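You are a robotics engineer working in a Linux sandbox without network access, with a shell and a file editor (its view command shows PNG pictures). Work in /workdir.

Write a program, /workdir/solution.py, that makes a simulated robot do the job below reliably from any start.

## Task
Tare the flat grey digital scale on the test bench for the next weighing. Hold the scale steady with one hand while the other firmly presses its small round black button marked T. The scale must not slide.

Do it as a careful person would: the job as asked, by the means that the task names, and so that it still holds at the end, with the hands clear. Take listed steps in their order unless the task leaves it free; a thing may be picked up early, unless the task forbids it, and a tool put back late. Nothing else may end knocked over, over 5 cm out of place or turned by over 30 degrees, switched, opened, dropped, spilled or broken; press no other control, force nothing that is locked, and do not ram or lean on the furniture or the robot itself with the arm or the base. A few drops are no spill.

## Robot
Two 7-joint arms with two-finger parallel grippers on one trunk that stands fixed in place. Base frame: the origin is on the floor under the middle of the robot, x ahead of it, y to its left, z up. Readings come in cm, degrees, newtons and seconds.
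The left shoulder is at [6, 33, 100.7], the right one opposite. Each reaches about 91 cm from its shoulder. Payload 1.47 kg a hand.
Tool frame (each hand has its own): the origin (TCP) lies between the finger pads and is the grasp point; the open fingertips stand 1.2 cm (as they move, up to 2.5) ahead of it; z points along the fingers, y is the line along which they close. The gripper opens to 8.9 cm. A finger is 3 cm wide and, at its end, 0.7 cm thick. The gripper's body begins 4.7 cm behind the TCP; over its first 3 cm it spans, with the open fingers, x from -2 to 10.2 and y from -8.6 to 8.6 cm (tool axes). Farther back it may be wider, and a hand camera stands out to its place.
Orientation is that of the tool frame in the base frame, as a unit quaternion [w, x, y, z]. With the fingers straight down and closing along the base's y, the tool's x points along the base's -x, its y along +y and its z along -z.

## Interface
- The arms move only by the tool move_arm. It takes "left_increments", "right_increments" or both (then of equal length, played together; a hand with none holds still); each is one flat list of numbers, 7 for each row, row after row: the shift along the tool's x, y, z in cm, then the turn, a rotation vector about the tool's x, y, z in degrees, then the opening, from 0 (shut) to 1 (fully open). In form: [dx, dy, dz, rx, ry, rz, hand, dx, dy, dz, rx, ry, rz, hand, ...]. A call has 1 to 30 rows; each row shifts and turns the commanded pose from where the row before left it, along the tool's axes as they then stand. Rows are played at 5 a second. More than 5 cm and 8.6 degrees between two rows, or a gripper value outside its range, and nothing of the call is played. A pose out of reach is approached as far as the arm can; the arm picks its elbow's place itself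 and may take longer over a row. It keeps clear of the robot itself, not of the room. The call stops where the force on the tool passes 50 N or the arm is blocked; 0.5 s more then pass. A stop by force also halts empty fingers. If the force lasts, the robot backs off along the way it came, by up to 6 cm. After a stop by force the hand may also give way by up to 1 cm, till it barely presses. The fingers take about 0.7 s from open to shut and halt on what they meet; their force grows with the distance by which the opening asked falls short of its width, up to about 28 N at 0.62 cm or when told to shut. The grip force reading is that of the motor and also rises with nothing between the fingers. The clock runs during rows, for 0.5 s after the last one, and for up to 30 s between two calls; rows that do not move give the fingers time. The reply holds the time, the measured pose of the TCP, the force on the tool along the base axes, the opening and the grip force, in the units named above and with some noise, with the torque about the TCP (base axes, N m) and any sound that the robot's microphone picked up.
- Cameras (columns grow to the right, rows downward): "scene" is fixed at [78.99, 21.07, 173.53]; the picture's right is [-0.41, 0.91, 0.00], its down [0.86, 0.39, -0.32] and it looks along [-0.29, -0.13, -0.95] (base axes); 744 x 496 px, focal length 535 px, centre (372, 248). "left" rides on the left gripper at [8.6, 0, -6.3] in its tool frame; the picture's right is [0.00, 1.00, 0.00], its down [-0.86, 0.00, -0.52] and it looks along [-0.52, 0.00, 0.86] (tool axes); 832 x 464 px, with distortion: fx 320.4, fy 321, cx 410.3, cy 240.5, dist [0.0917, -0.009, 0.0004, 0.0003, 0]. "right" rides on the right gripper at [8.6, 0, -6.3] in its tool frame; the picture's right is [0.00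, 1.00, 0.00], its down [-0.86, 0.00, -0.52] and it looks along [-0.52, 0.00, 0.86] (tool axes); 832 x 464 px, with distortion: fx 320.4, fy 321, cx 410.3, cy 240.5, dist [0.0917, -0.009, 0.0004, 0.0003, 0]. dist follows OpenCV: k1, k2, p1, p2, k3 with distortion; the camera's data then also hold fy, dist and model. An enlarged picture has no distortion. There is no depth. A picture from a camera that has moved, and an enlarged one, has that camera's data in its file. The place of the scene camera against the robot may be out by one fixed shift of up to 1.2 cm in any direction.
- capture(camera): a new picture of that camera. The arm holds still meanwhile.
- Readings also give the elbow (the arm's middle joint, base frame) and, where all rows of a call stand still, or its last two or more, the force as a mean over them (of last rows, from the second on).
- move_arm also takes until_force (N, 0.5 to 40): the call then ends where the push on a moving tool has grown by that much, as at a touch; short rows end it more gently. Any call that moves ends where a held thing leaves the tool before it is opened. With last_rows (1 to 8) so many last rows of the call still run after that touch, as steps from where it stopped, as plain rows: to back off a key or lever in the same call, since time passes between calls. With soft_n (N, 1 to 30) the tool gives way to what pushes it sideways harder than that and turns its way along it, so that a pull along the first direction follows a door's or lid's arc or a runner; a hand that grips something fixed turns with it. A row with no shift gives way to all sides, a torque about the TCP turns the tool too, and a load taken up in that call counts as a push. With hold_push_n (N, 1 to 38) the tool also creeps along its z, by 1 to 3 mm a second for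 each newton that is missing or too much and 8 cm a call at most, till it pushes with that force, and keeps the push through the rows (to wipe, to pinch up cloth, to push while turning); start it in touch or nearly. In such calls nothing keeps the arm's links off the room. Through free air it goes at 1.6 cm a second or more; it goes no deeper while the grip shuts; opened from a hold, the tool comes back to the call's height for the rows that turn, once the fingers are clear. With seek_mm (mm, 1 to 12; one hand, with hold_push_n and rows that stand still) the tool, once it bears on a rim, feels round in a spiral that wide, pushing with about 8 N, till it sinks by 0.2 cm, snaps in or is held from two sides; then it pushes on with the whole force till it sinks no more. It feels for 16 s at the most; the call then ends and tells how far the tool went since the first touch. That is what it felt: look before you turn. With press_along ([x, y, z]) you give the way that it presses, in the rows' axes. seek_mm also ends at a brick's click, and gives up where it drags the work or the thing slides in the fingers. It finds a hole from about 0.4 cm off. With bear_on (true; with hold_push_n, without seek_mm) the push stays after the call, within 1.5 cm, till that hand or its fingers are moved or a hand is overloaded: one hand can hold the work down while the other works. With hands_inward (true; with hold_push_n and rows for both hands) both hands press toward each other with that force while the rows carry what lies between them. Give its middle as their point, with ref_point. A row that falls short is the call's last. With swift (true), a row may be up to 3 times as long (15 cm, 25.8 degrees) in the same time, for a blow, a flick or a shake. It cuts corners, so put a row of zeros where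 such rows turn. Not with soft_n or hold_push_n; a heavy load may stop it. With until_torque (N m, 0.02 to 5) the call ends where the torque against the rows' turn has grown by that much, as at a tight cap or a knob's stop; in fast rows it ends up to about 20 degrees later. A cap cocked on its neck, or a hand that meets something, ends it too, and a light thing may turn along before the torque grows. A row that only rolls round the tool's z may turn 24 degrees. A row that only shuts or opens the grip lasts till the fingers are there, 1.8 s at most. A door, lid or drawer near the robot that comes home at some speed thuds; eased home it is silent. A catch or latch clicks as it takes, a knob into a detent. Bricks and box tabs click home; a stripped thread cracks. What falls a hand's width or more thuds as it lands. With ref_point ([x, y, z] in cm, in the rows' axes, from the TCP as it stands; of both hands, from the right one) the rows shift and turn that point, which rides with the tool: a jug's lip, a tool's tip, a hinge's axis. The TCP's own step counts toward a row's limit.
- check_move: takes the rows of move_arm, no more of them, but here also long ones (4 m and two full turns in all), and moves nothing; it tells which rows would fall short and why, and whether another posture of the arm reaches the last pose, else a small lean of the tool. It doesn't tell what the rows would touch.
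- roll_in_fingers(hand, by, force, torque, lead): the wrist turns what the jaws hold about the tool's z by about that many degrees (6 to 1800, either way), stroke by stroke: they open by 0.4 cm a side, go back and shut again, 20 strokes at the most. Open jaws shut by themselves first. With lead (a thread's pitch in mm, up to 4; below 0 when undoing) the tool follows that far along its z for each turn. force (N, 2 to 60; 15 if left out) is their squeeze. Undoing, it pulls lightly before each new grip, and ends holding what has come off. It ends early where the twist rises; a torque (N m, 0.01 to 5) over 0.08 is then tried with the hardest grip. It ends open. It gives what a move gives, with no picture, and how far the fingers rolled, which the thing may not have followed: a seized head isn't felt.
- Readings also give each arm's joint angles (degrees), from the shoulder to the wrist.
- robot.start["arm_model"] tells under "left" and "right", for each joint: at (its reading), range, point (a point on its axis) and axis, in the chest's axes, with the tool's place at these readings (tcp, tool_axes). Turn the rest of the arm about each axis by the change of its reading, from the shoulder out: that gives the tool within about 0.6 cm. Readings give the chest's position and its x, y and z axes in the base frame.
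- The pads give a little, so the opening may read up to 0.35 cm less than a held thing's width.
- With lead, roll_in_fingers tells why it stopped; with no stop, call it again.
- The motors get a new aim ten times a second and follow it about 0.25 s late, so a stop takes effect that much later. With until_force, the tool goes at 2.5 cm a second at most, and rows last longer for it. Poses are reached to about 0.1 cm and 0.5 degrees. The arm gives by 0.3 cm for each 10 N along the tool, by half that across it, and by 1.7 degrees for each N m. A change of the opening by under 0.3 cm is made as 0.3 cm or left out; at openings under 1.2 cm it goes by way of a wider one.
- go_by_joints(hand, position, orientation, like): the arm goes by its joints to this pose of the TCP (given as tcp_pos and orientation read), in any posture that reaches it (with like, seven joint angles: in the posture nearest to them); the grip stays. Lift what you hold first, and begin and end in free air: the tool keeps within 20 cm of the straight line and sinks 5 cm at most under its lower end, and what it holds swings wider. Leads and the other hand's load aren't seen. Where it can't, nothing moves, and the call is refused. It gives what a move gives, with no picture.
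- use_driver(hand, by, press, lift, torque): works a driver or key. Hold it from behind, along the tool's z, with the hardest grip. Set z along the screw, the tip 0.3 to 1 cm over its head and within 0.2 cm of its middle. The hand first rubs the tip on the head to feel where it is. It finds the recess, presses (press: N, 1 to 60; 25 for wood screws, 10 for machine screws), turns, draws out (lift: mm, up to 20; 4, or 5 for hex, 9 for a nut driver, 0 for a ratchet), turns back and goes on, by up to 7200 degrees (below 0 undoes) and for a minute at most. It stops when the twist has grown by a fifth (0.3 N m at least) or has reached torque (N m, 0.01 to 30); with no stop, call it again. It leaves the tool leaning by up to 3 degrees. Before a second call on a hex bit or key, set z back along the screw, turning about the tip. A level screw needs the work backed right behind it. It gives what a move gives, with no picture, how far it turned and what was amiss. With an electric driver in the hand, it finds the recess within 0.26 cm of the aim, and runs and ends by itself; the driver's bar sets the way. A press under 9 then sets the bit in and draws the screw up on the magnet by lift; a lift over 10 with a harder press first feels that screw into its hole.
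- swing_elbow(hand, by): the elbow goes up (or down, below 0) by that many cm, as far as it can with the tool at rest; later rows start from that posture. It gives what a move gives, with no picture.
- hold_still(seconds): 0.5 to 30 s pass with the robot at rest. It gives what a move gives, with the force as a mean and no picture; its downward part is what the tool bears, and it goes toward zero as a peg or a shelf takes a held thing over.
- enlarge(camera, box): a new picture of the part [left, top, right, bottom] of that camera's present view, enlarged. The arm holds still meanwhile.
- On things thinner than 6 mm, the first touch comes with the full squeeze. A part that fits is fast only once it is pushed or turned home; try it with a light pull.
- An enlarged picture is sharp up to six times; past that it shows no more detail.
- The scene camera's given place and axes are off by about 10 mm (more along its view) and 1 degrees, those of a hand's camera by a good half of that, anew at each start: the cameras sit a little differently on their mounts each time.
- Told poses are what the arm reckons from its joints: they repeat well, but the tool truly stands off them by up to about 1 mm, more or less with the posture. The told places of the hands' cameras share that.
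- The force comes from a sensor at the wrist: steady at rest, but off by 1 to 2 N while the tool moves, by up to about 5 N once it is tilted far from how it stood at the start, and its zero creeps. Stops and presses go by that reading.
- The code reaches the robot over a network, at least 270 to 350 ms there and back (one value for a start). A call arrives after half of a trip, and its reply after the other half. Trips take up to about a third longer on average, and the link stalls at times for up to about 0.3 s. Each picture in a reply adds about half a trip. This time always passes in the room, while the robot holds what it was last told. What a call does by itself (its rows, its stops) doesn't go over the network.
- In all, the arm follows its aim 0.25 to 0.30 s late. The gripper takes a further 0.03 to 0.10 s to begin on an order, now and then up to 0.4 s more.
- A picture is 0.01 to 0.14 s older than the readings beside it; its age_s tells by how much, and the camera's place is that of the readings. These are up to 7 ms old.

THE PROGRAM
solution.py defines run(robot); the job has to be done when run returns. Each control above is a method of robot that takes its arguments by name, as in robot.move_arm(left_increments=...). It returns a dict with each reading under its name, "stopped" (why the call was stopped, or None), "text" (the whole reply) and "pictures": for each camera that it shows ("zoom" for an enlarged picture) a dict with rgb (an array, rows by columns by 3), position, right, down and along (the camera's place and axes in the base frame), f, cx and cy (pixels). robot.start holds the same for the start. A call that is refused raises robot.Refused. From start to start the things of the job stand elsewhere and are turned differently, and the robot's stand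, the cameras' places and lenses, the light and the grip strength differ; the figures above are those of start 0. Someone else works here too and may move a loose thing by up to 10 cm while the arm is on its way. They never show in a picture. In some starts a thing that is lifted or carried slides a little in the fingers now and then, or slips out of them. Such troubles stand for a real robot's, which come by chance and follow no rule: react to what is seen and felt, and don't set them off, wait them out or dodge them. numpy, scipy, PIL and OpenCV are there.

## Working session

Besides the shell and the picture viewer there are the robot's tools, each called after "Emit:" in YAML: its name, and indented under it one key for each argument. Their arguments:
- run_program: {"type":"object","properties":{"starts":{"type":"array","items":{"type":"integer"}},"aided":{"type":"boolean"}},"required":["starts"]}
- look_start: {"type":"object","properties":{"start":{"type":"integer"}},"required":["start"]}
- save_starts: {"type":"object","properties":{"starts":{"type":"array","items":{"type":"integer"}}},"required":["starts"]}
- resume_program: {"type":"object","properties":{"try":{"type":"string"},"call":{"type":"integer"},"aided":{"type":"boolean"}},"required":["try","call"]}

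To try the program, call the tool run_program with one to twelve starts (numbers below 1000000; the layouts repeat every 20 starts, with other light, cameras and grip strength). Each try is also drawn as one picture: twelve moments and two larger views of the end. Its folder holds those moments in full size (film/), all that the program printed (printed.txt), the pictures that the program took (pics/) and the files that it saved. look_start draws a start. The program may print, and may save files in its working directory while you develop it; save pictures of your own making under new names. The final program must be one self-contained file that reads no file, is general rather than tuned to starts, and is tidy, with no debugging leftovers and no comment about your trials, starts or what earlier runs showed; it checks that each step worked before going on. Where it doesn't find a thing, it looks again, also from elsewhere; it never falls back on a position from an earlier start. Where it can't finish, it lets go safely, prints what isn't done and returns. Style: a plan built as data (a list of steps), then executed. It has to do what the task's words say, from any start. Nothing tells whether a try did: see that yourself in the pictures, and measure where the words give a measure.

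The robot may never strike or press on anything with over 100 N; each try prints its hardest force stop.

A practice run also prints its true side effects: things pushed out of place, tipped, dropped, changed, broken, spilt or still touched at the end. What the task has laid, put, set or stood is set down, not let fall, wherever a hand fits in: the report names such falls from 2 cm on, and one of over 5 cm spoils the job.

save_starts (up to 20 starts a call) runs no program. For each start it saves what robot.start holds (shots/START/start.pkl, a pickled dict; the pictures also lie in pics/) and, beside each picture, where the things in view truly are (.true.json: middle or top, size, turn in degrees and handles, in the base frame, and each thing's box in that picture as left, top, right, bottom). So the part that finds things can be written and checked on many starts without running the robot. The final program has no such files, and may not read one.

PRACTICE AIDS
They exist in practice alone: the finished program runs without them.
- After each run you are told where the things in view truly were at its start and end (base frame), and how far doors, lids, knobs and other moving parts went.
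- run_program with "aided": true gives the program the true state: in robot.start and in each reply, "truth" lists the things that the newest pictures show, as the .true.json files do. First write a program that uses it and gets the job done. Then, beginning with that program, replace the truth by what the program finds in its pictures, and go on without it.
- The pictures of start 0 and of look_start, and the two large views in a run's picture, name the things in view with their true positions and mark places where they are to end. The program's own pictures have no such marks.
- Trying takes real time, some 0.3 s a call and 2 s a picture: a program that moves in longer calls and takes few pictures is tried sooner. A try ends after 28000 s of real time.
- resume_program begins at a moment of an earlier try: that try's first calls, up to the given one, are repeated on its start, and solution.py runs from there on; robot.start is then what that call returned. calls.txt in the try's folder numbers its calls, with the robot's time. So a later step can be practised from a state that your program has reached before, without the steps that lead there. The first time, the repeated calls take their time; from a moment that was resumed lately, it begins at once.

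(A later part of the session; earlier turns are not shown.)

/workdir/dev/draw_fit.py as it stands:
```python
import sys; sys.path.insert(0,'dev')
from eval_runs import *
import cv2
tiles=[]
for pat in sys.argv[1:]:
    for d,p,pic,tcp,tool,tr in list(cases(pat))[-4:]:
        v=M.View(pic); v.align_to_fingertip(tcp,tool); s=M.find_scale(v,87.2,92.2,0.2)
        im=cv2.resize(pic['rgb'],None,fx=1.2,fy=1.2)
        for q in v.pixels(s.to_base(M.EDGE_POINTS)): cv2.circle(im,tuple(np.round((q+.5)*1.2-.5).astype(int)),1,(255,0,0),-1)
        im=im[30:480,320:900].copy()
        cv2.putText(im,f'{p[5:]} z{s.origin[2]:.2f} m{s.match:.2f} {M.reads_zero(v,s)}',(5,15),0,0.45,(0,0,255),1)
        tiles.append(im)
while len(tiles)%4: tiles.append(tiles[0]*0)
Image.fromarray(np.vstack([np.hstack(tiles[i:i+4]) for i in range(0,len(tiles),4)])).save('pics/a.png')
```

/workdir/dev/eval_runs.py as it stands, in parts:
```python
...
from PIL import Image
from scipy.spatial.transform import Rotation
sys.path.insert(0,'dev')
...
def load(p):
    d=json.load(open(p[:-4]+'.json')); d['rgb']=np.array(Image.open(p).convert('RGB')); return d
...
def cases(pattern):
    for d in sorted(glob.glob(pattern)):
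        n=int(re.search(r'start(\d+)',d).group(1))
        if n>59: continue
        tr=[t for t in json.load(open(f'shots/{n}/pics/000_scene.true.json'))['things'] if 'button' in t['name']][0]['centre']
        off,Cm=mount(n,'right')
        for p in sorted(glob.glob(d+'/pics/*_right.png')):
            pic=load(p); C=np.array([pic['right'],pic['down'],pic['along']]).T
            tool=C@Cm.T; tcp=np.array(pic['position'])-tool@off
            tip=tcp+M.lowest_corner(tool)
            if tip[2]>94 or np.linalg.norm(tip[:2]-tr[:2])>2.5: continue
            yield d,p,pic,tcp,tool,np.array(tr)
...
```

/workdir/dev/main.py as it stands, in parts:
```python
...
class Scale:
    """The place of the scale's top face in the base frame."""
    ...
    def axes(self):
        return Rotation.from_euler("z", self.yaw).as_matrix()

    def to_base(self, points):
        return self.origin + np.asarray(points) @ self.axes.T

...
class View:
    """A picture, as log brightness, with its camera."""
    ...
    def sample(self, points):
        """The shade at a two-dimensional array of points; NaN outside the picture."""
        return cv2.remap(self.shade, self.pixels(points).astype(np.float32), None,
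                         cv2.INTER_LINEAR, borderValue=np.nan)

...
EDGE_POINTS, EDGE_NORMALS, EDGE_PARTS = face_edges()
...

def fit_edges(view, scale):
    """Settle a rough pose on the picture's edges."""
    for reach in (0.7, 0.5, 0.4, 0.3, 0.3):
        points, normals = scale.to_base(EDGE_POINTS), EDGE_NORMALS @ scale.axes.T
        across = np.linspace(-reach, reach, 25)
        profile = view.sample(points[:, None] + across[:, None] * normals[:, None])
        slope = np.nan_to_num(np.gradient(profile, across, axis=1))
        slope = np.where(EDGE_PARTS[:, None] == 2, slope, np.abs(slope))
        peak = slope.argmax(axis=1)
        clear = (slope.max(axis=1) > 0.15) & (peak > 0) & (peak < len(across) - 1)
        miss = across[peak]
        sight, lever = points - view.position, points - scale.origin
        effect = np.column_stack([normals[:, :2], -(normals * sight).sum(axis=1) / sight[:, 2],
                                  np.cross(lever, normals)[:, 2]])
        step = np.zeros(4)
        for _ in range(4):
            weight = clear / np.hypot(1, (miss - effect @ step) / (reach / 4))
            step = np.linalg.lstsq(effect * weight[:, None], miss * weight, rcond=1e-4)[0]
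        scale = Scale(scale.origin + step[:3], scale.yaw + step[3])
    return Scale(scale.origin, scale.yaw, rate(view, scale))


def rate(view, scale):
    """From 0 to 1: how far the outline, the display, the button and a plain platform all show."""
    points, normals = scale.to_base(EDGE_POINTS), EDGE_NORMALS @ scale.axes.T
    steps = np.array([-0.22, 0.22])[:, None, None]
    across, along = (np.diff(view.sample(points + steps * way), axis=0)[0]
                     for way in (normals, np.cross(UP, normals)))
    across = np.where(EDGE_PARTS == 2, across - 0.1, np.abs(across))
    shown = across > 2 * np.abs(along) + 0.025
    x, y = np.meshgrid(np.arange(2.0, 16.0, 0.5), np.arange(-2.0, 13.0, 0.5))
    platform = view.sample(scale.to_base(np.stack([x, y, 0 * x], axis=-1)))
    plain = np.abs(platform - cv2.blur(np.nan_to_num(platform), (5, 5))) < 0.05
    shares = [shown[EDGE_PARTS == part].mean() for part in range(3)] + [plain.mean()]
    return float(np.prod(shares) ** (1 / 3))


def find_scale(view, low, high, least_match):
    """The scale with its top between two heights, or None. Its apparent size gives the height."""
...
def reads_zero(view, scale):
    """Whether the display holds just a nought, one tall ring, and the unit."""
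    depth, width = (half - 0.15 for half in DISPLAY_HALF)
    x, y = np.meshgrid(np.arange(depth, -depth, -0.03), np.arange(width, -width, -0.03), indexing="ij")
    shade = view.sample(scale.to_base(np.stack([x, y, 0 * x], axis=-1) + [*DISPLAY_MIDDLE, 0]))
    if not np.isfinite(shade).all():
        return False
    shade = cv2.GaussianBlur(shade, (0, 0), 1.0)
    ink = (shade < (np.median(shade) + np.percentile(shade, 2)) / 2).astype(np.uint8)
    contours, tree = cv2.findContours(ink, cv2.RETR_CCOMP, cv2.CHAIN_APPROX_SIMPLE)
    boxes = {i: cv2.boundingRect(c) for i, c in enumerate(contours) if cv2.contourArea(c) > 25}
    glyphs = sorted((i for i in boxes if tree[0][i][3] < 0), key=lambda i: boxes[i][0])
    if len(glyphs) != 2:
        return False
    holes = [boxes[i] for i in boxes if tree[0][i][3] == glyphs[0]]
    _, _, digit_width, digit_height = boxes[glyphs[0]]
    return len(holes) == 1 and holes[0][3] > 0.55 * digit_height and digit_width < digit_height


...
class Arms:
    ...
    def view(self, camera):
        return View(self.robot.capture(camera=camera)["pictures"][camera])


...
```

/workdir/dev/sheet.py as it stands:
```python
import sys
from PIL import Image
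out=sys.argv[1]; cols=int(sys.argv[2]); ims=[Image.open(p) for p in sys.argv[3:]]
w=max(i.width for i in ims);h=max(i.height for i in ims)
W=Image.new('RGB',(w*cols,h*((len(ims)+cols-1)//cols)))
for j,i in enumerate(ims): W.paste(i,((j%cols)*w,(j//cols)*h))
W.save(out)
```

View /workdir/pics/a.png

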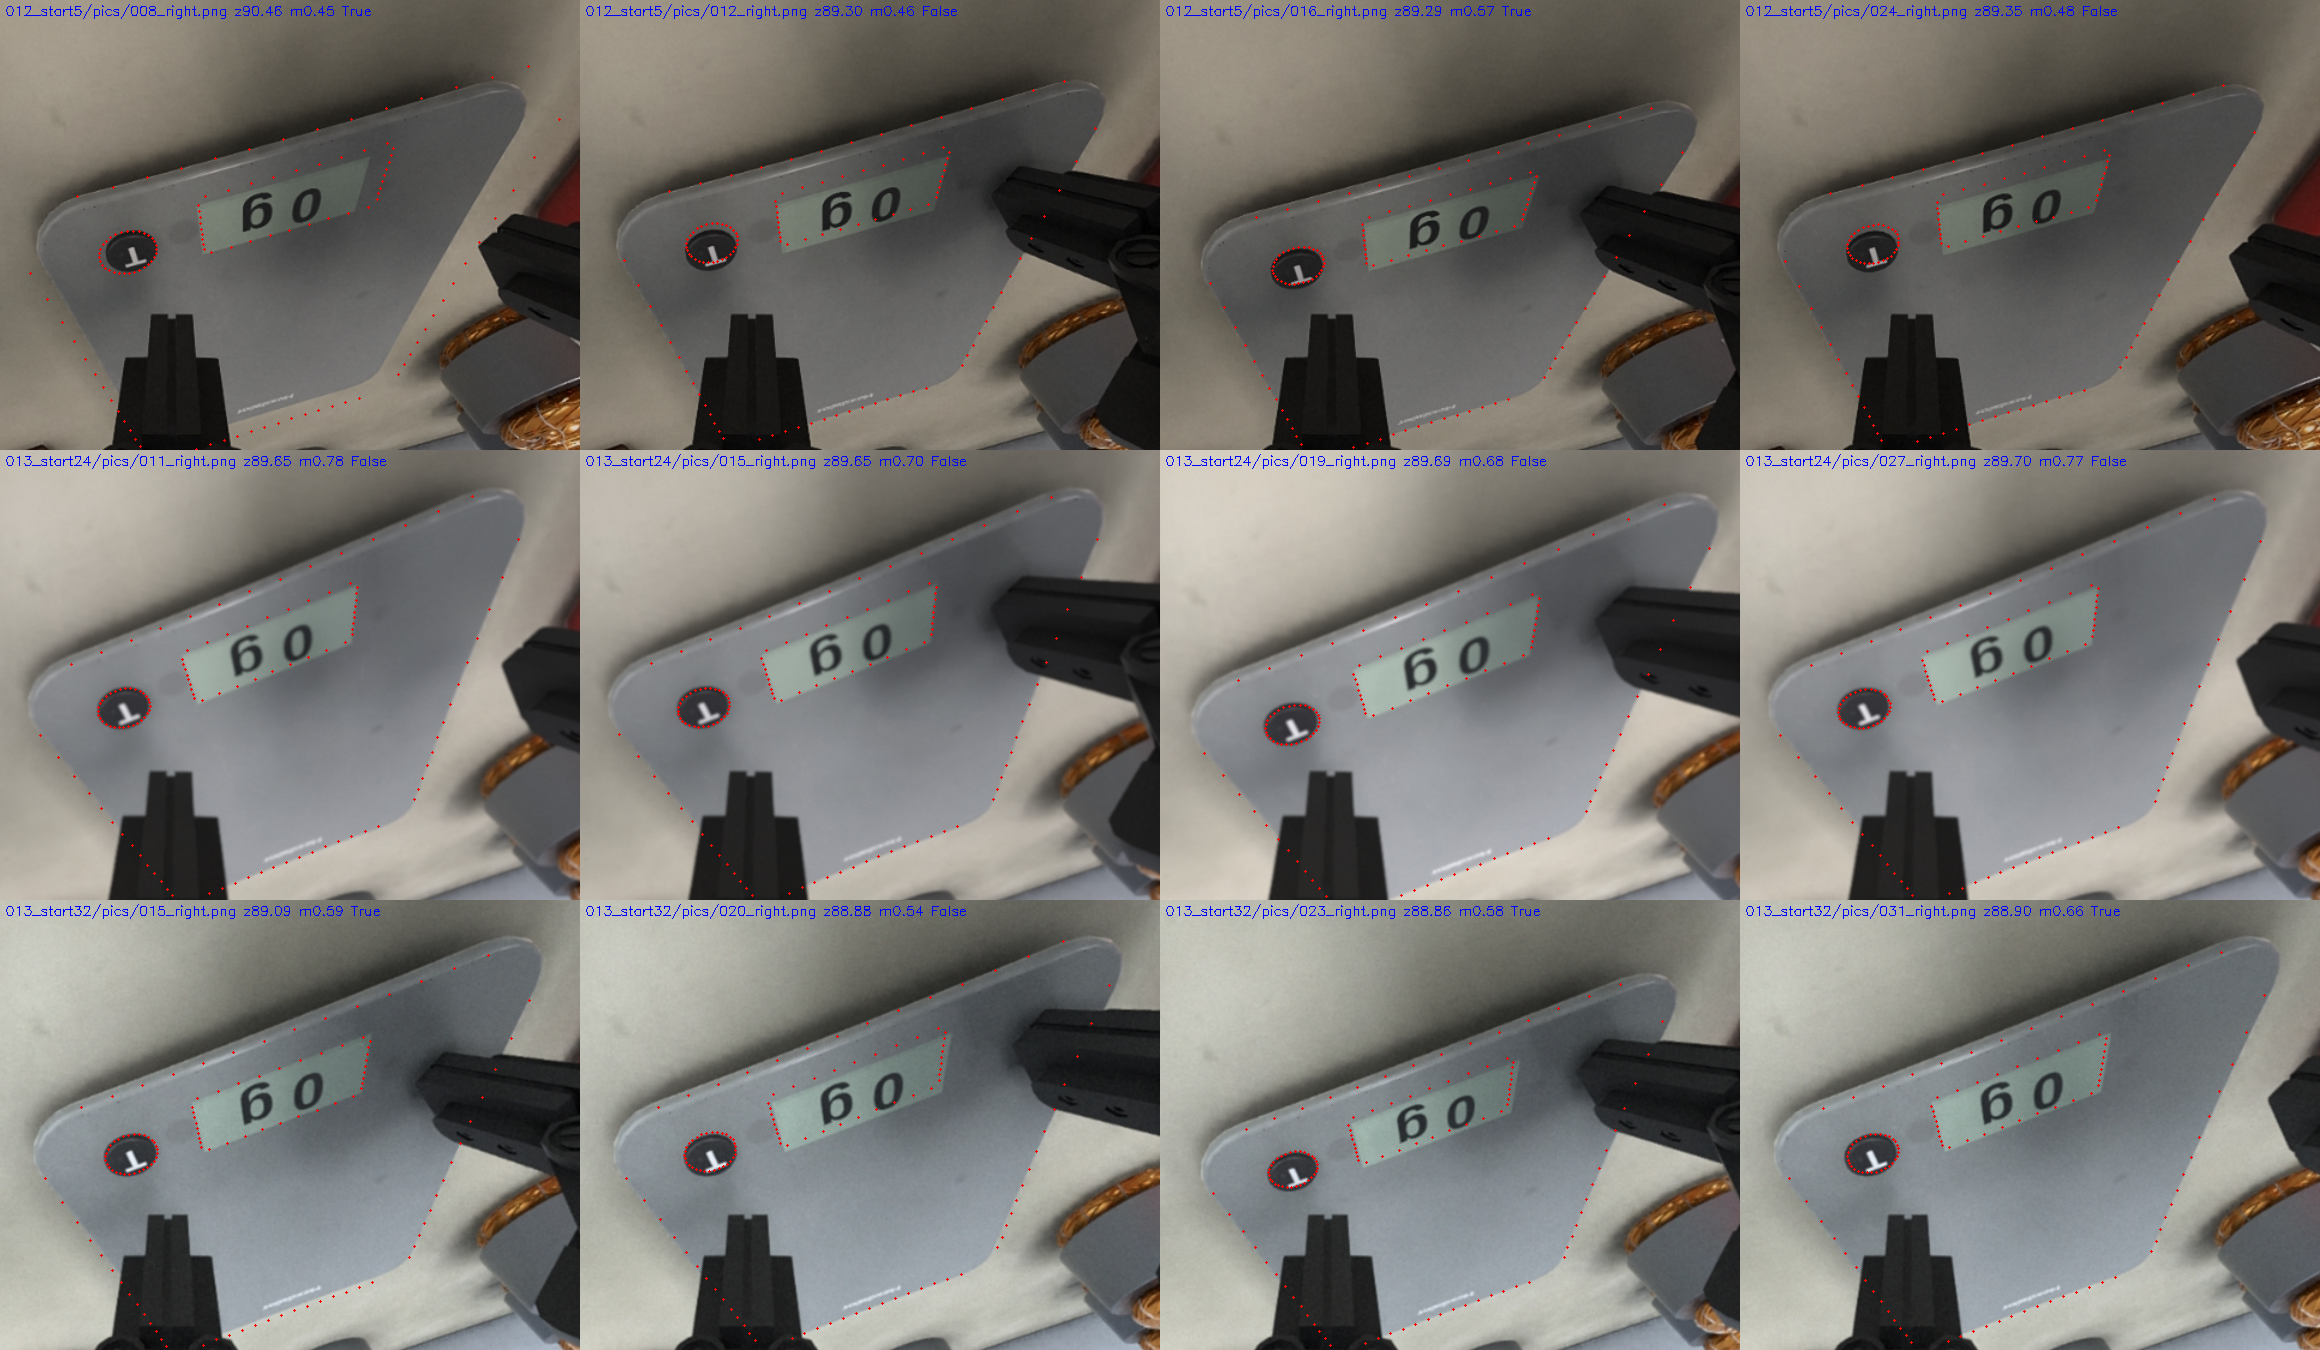

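```bash
cd /workdir; cp dev/main.py dev/main_v2.py; python3 - <<'EOF'
s=open('dev/main.py').read()
i=s.index("def fit_edges(view, scale):"); j=s.index("def rate(view, scale):")
s=s[:i]+'''def fit_edges(view, scale):
    """Settle a rough pose on the picture's edges, by ever finer searches over place, size and yaw."""
    across, pitch = np.linspace(-1.5, 1.5, 101, retstep=True)
    trials = np.stack(np.meshgrid(*[np.linspace(-1, 1, 7)] * 4), axis=-1).reshape(-1, 4)
    for span in (1.0, 0.7, 0.4, 0.2, 0.1):
        points, normals = scale.to_base(EDGE_POINTS), EDGE_NORMALS @ scale.axes.T
        profile = view.sample(points[:, None] + across[:, None] * normals[:, None])
        slope = np.nan_to_num(gaussian_filter1d(profile, max(0.18 * span, 0.08) / pitch, order=1)) / pitch
        slope = np.where(EDGE_PARTS[:, None] == 2, np.maximum(slope, 0), np.abs(slope))
        # Faint and strong edges count nearly alike, so the print cannot pull the fit away.
        evidence = slope / (slope + 0.3)
        lever = points - scale.origin
        effect = np.column_stack([normals[:, :2], (normals * lever).sum(axis=1), np.cross(lever, normals)[:, 2]])
        steps = trials * span * [0.45, 0.45, 0.05, 0.05]
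        cells = np.clip(np.rint((steps @ effect.T - across[0]) / pitch).astype(int), 0, len(across) - 1)
        x, y, growth, turn = steps[evidence[np.arange(len(points)), cells].sum(axis=1).argmax()]
        sight = scale.origin + [x, y, 0.0] - view.position
        scale = Scale(view.position + sight / (1 + growth), scale.yaw + turn)
    return Scale(scale.origin, scale.yaw, rate(view, scale))


'''+s[j:]
s=s.replace("from scipy.spatial.transform import Rotation","from scipy.ndimage import gaussian_filter1d\nfrom scipy.spatial.transform import Rotation")
open('dev/main.py','w').write(s)
EOF
time python3 dev/eval_runs.py 'runs/01[0-3]_*'; python3 dev/draw_fit.py runs/012_start5 runs/013_start24 runs/013_start32
```

```text
010_start18 4 mean [-0.11  0.1  -0.05] spread [0.1  0.05 0.48] minmatch 0.59 zero [1 1 1 1]
010_start21 4 mean [-0.02 -0.11 -0.29] spread [0.05 0.04 0.29] minmatch 0.56 zero [1 1 1 1]
010_start29 4 mean [-0.02  0.04 -0.33] spread [0.2  0.02 1.24] minmatch 0.56 zero [1 1 1 1]
010_start7 4 mean [-0.26 -0.02 -0.72] spread [0.04 0.03 0.19] minmatch 0.66 zero [1 1 1 1]
011_start18 4 mean [-0.17  0.11 -0.46] spread [0.12 0.06 0.58] minmatch 0.61 zero [1 1 1 1]
011_start21 4 mean [-0.02 -0.12 -0.14] spread [0.04 0.03 0.29] minmatch 0.54 zero [1 1 1 1]
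011_start3 4 mean [-0.26 -0.01 -0.51] spread [0.09 0.03 0.48] minmatch 0.57 zero [1 1 1 1]
011_start7 4 mean [-0.28 -0.04 -0.98] spread [0.07 0.05 0.57] minmatch 0.63 zero [1 1 1 1]
012_start1 4 mean [-0.19  0.09 -0.93] spread [0.04 0.05 0.76] minmatch 0.64 zero [1 1 1 1]
012_start10 4 mean [-0.16  0.09 -0.  ] spread [0.05 0.05 0.29] minmatch 0.65 zero [1 1 1 1]
012_start11 4 mean [ 0.15 -0.02 -1.12] spread [0.06 0.08 0.29] minmatch 0.61 zero [1 1 1 1]
012_start13 4 mean [-0.2   0.07  0.52] spread [0.05 0.05 0.86] minmatch 0.67 zero [1 1 1 1]
012_start14 4 mean [ 0.13 -0.1  -0.55] spread [0.08 0.03 0.57] minmatch 0.62 zero [1 1 1 1]
012_start15 4 mean [-0.05  0.07 -0.62] spread [0.06 0.03 0.19] minmatch 0.62 zero [1 1 1 1]
012_start16 4 mean [ 0.1   0.02 -0.45] spread [0.04 0.03 0.57] minmatch 0.66 zero [1 1 1 1]
012_start17 4 mean [-0.18  0.19 -1.22] spread [0.04 0.05 0.29] minmatch 0.67 zero [1 1 1 1]
012_start5 4 mean [-0.15  0.11 -0.93] spread [0.05 0.04 1.05] minmatch 0.54 zero [1 1 1 1]
012_start6 4 mean [-0.05  0.18 -0.21] spread [0.03 0.02 0.29] minmatch 0.62 zero [1 1 1 1]
012_start8 4 mean [-0.15  0.09 -0.57] spread [0.1  0.04 0.66] minmatch 0.62 zero [1 1 1 1]
012_start9 4 mean [-0.12  0.1  -0.1 ] spread [0.12 0.03 0.85] minmatch 0.64 zero [1 1 1 1]
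013_start19 4 mean [ 0.   -0.02 -0.03] spread [0.05 0.03 0.86] minmatch 0.62 zero [1 1 1 1]
013_start20 4 mean [0.04 0.11 0.09] spread [0.03 0.07 0.47] minmatch 0.66 zero [1 1 1 1]
013_start22 4 mean [-0.01  0.12  0.38] spread [0.07 0.09 0.96] minmatch 0.67 zero [1 1 1 1]
013_start23 4 mean [-0.19  0.16 -0.24] spread [0.03 0.07 0.29] minmatch 0.63 zero [1 1 1 1]
013_start24 4 mean [-0.06  0.12 -0.43] spread [0.1  0.02 0.28] minmatch 0.68 zero [0 0 0 0]
013_start25 4 mean [ 0.   -0.03  0.07] spread [0.17 0.02 0.67] minmatch 0.57 zero [1 1 1 1]
013_start26 4 mean [ 0.15  0.16 -0.72] spread [0.03 0.09 0.19] minmatch 0.65 zero [1 1 1 1]
013_start27 4 mean [ 0.01  0.08 -0.31] spread [0.03 0.04 0.76] minmatch 0.61 zero [1 1 1 1]
013_start28 4 mean [-0.04  0.07 -0.57] spread [0.03 0.06 0.86] minmatch 0.64 zero [1 1 1 1]
013_start30 4 mean [ 0.03  0.06 -0.91] spread [0.1  0.07 0.67] minmatch 0.63 zero [1 1 1 1]
013_start31 4 mean [-0.06  0.06 -0.96] spread [0.07 0.02 0.01] minmatch 0.61 zero [1 1 1 1]
013_start32 5 mean [ 0.    0.09 -1.4 ] spread [0.07 0.04 0.29] minmatch 0.56 zero [1 1 1 1 1]
mean spread [0.069 0.045 0.534 0.163] max [0.2  0.09 1.24 0.32]
real	1m7.362s
user	1m57.384s
sys	0m13.726s
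```

View /workdir/pics/a.png

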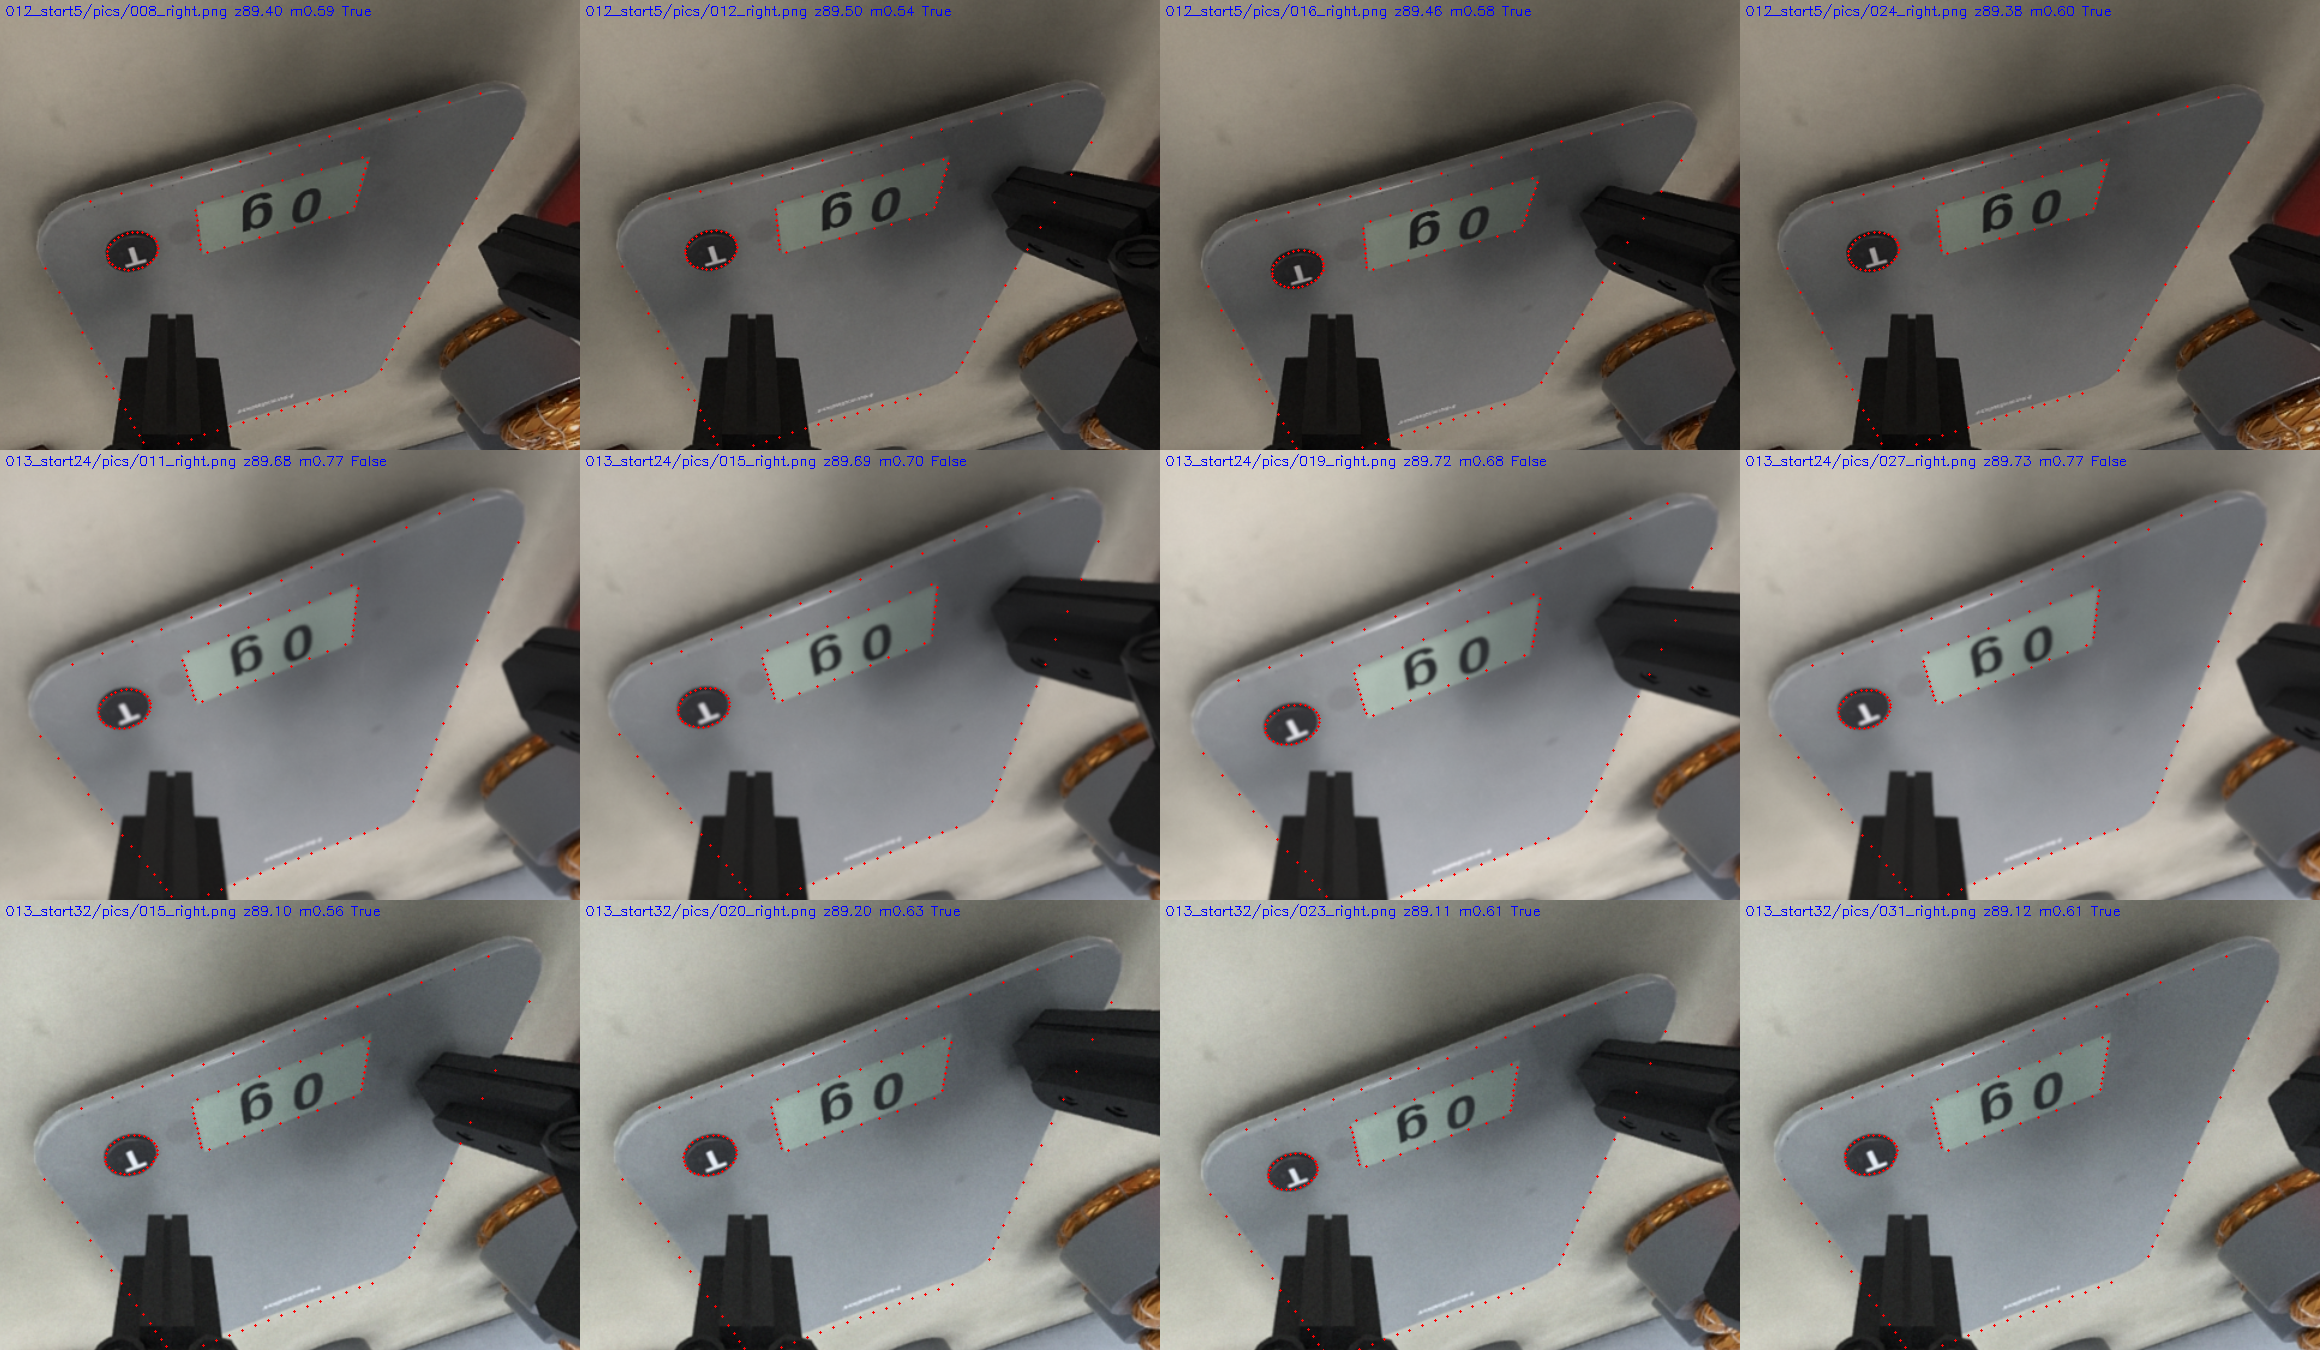

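```bash
cd /workdir; cat > dev/eval_read.py <<'EOF'
import sys,os; sys.path.insert(0,'dev')
from eval_runs import *
import cv2
if not os.path.exists('/tmp/read.pkl'):
    data=[]
    pics=sorted(glob.glob('runs/003_start0/pics/*_right.png'))+sorted(glob.glob('runs/004*/pics/*_right.png'))+sorted(glob.glob('runs/005*/pics/*_right.png'))
    for d in sorted(glob.glob('runs/01[0-3]_*')):
        pics+=sorted(glob.glob(d+'/pics/*_right.png'))[-1:]+sorted(glob.glob(d+'/pics/*_left.png'))[2:]
    for p in pics:
        pic=load(p)
        if pic['position'][2]>108: continue
        v=M.View(pic); s=M.find_scale(v,86,93,0.4)
        if s: data.append((p,s.origin,s.yaw))
    pickle.dump(data,open('/tmp/read.pkl','wb'))
tiles=[]
for p,o,yaw in pickle.load(open('/tmp/read.pkl','rb')):
    pic=load(p)
    if len(sys.argv)>1: pic['rgb']=cv2.GaussianBlur(pic['rgb'],(0,0),float(sys.argv[1]))
    v=M.View(pic); s=M.Scale(o,yaw)
    x,y=np.meshgrid(np.arange(1.1,-1.1,-0.03),np.arange(2.9,-2.9,-0.03),indexing='ij')
    sh=np.nan_to_num(v.sample(s.to_base(np.stack([x,y,0*x],-1)+[0,5.5,0])))
    im=cv2.cvtColor(np.clip((np.exp(sh)-20)*1.3,0,255).astype(np.uint8),cv2.COLOR_GRAY2RGB)
    r=M.reads_zero(v,s); im=cv2.copyMakeBorder(im,14,3,3,3,0,value=(0,160,0) if r else (200,0,0))
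    cv2.putText(im,p[5:].replace('/pics/',' ')[:-4],(2,11),0,0.38,(255,255,255),1); tiles.append(im)
while len(tiles)%8: tiles.append(tiles[0]*0)
Image.fromarray(np.vstack([np.hstack(tiles[i:i+8]) for i in range(0,len(tiles),8)])).save('pics/a.png')
EOF
python3 dev/eval_read.py
```

```text
(no output)
```

View /workdir/pics/a.png

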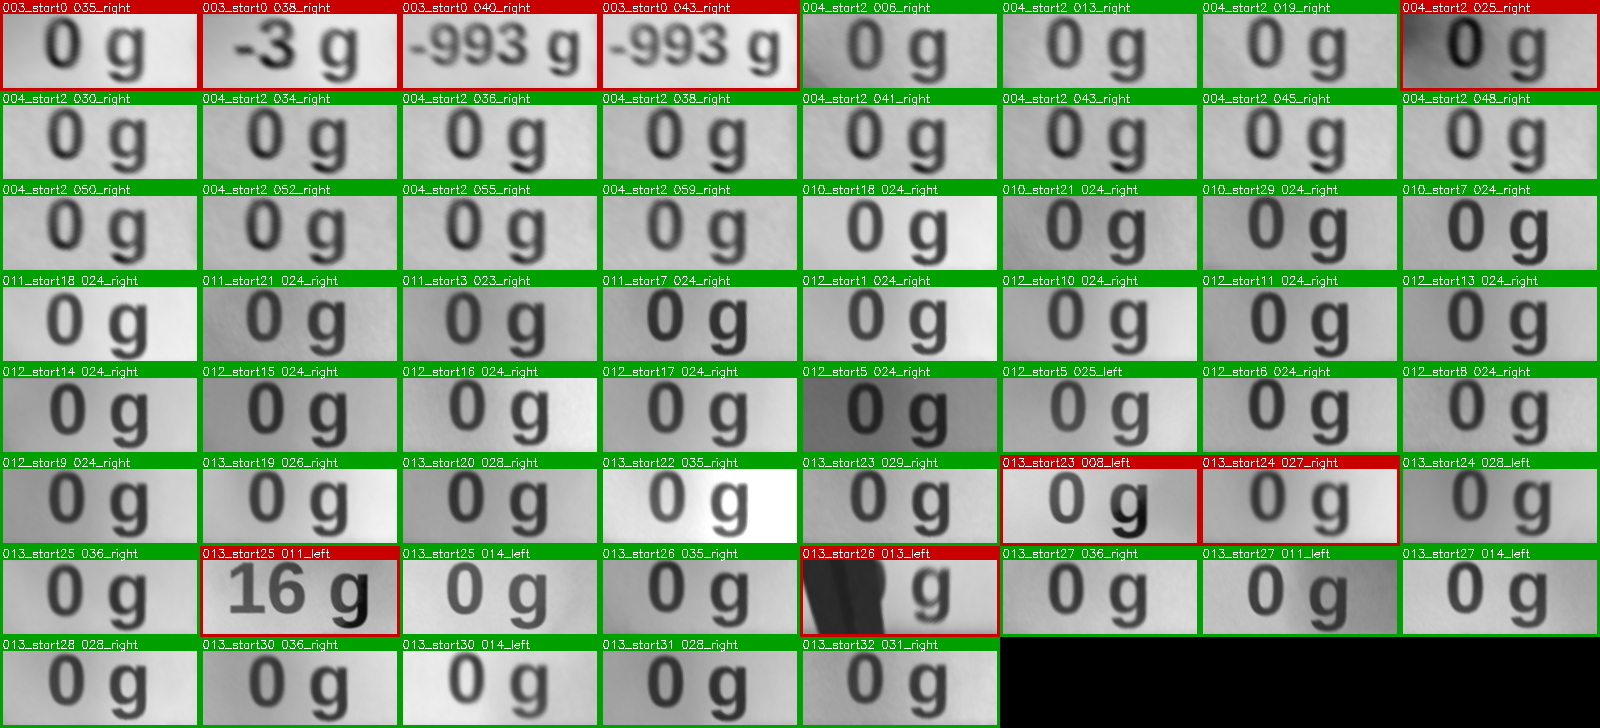

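```bash
cd /workdir; python3 - <<'EOF'
s=open('dev/main.py').read()
a='''    shade = cv2.GaussianBlur(shade, (0, 0), 1.0)
    ink = (shade < (np.median(shade) + np.percentile(shade, 2)) / 2).astype(np.uint8)
'''
b='''    darkness = cv2.morphologyEx(cv2.GaussianBlur(shade, (0, 0), 1.0), cv2.MORPH_BLACKHAT, np.ones((45, 45)))
    ink = (darkness > np.maximum(0.55 * cv2.dilate(darkness, np.ones((11, 11))), 0.25 * darkness.max())).astype(np.uint8)
'''
assert a in s
s=s.replace(a,b); open('dev/main.py','w').write(s)
EOF
python3 dev/eval_read.py; cp pics/a.png /tmp/a0.png; python3 dev/eval_read.py 1.2; python3 dev/sheet.py pics/b.png 1 /tmp/a0.png pics/a.png
```

```text
(no output)
```

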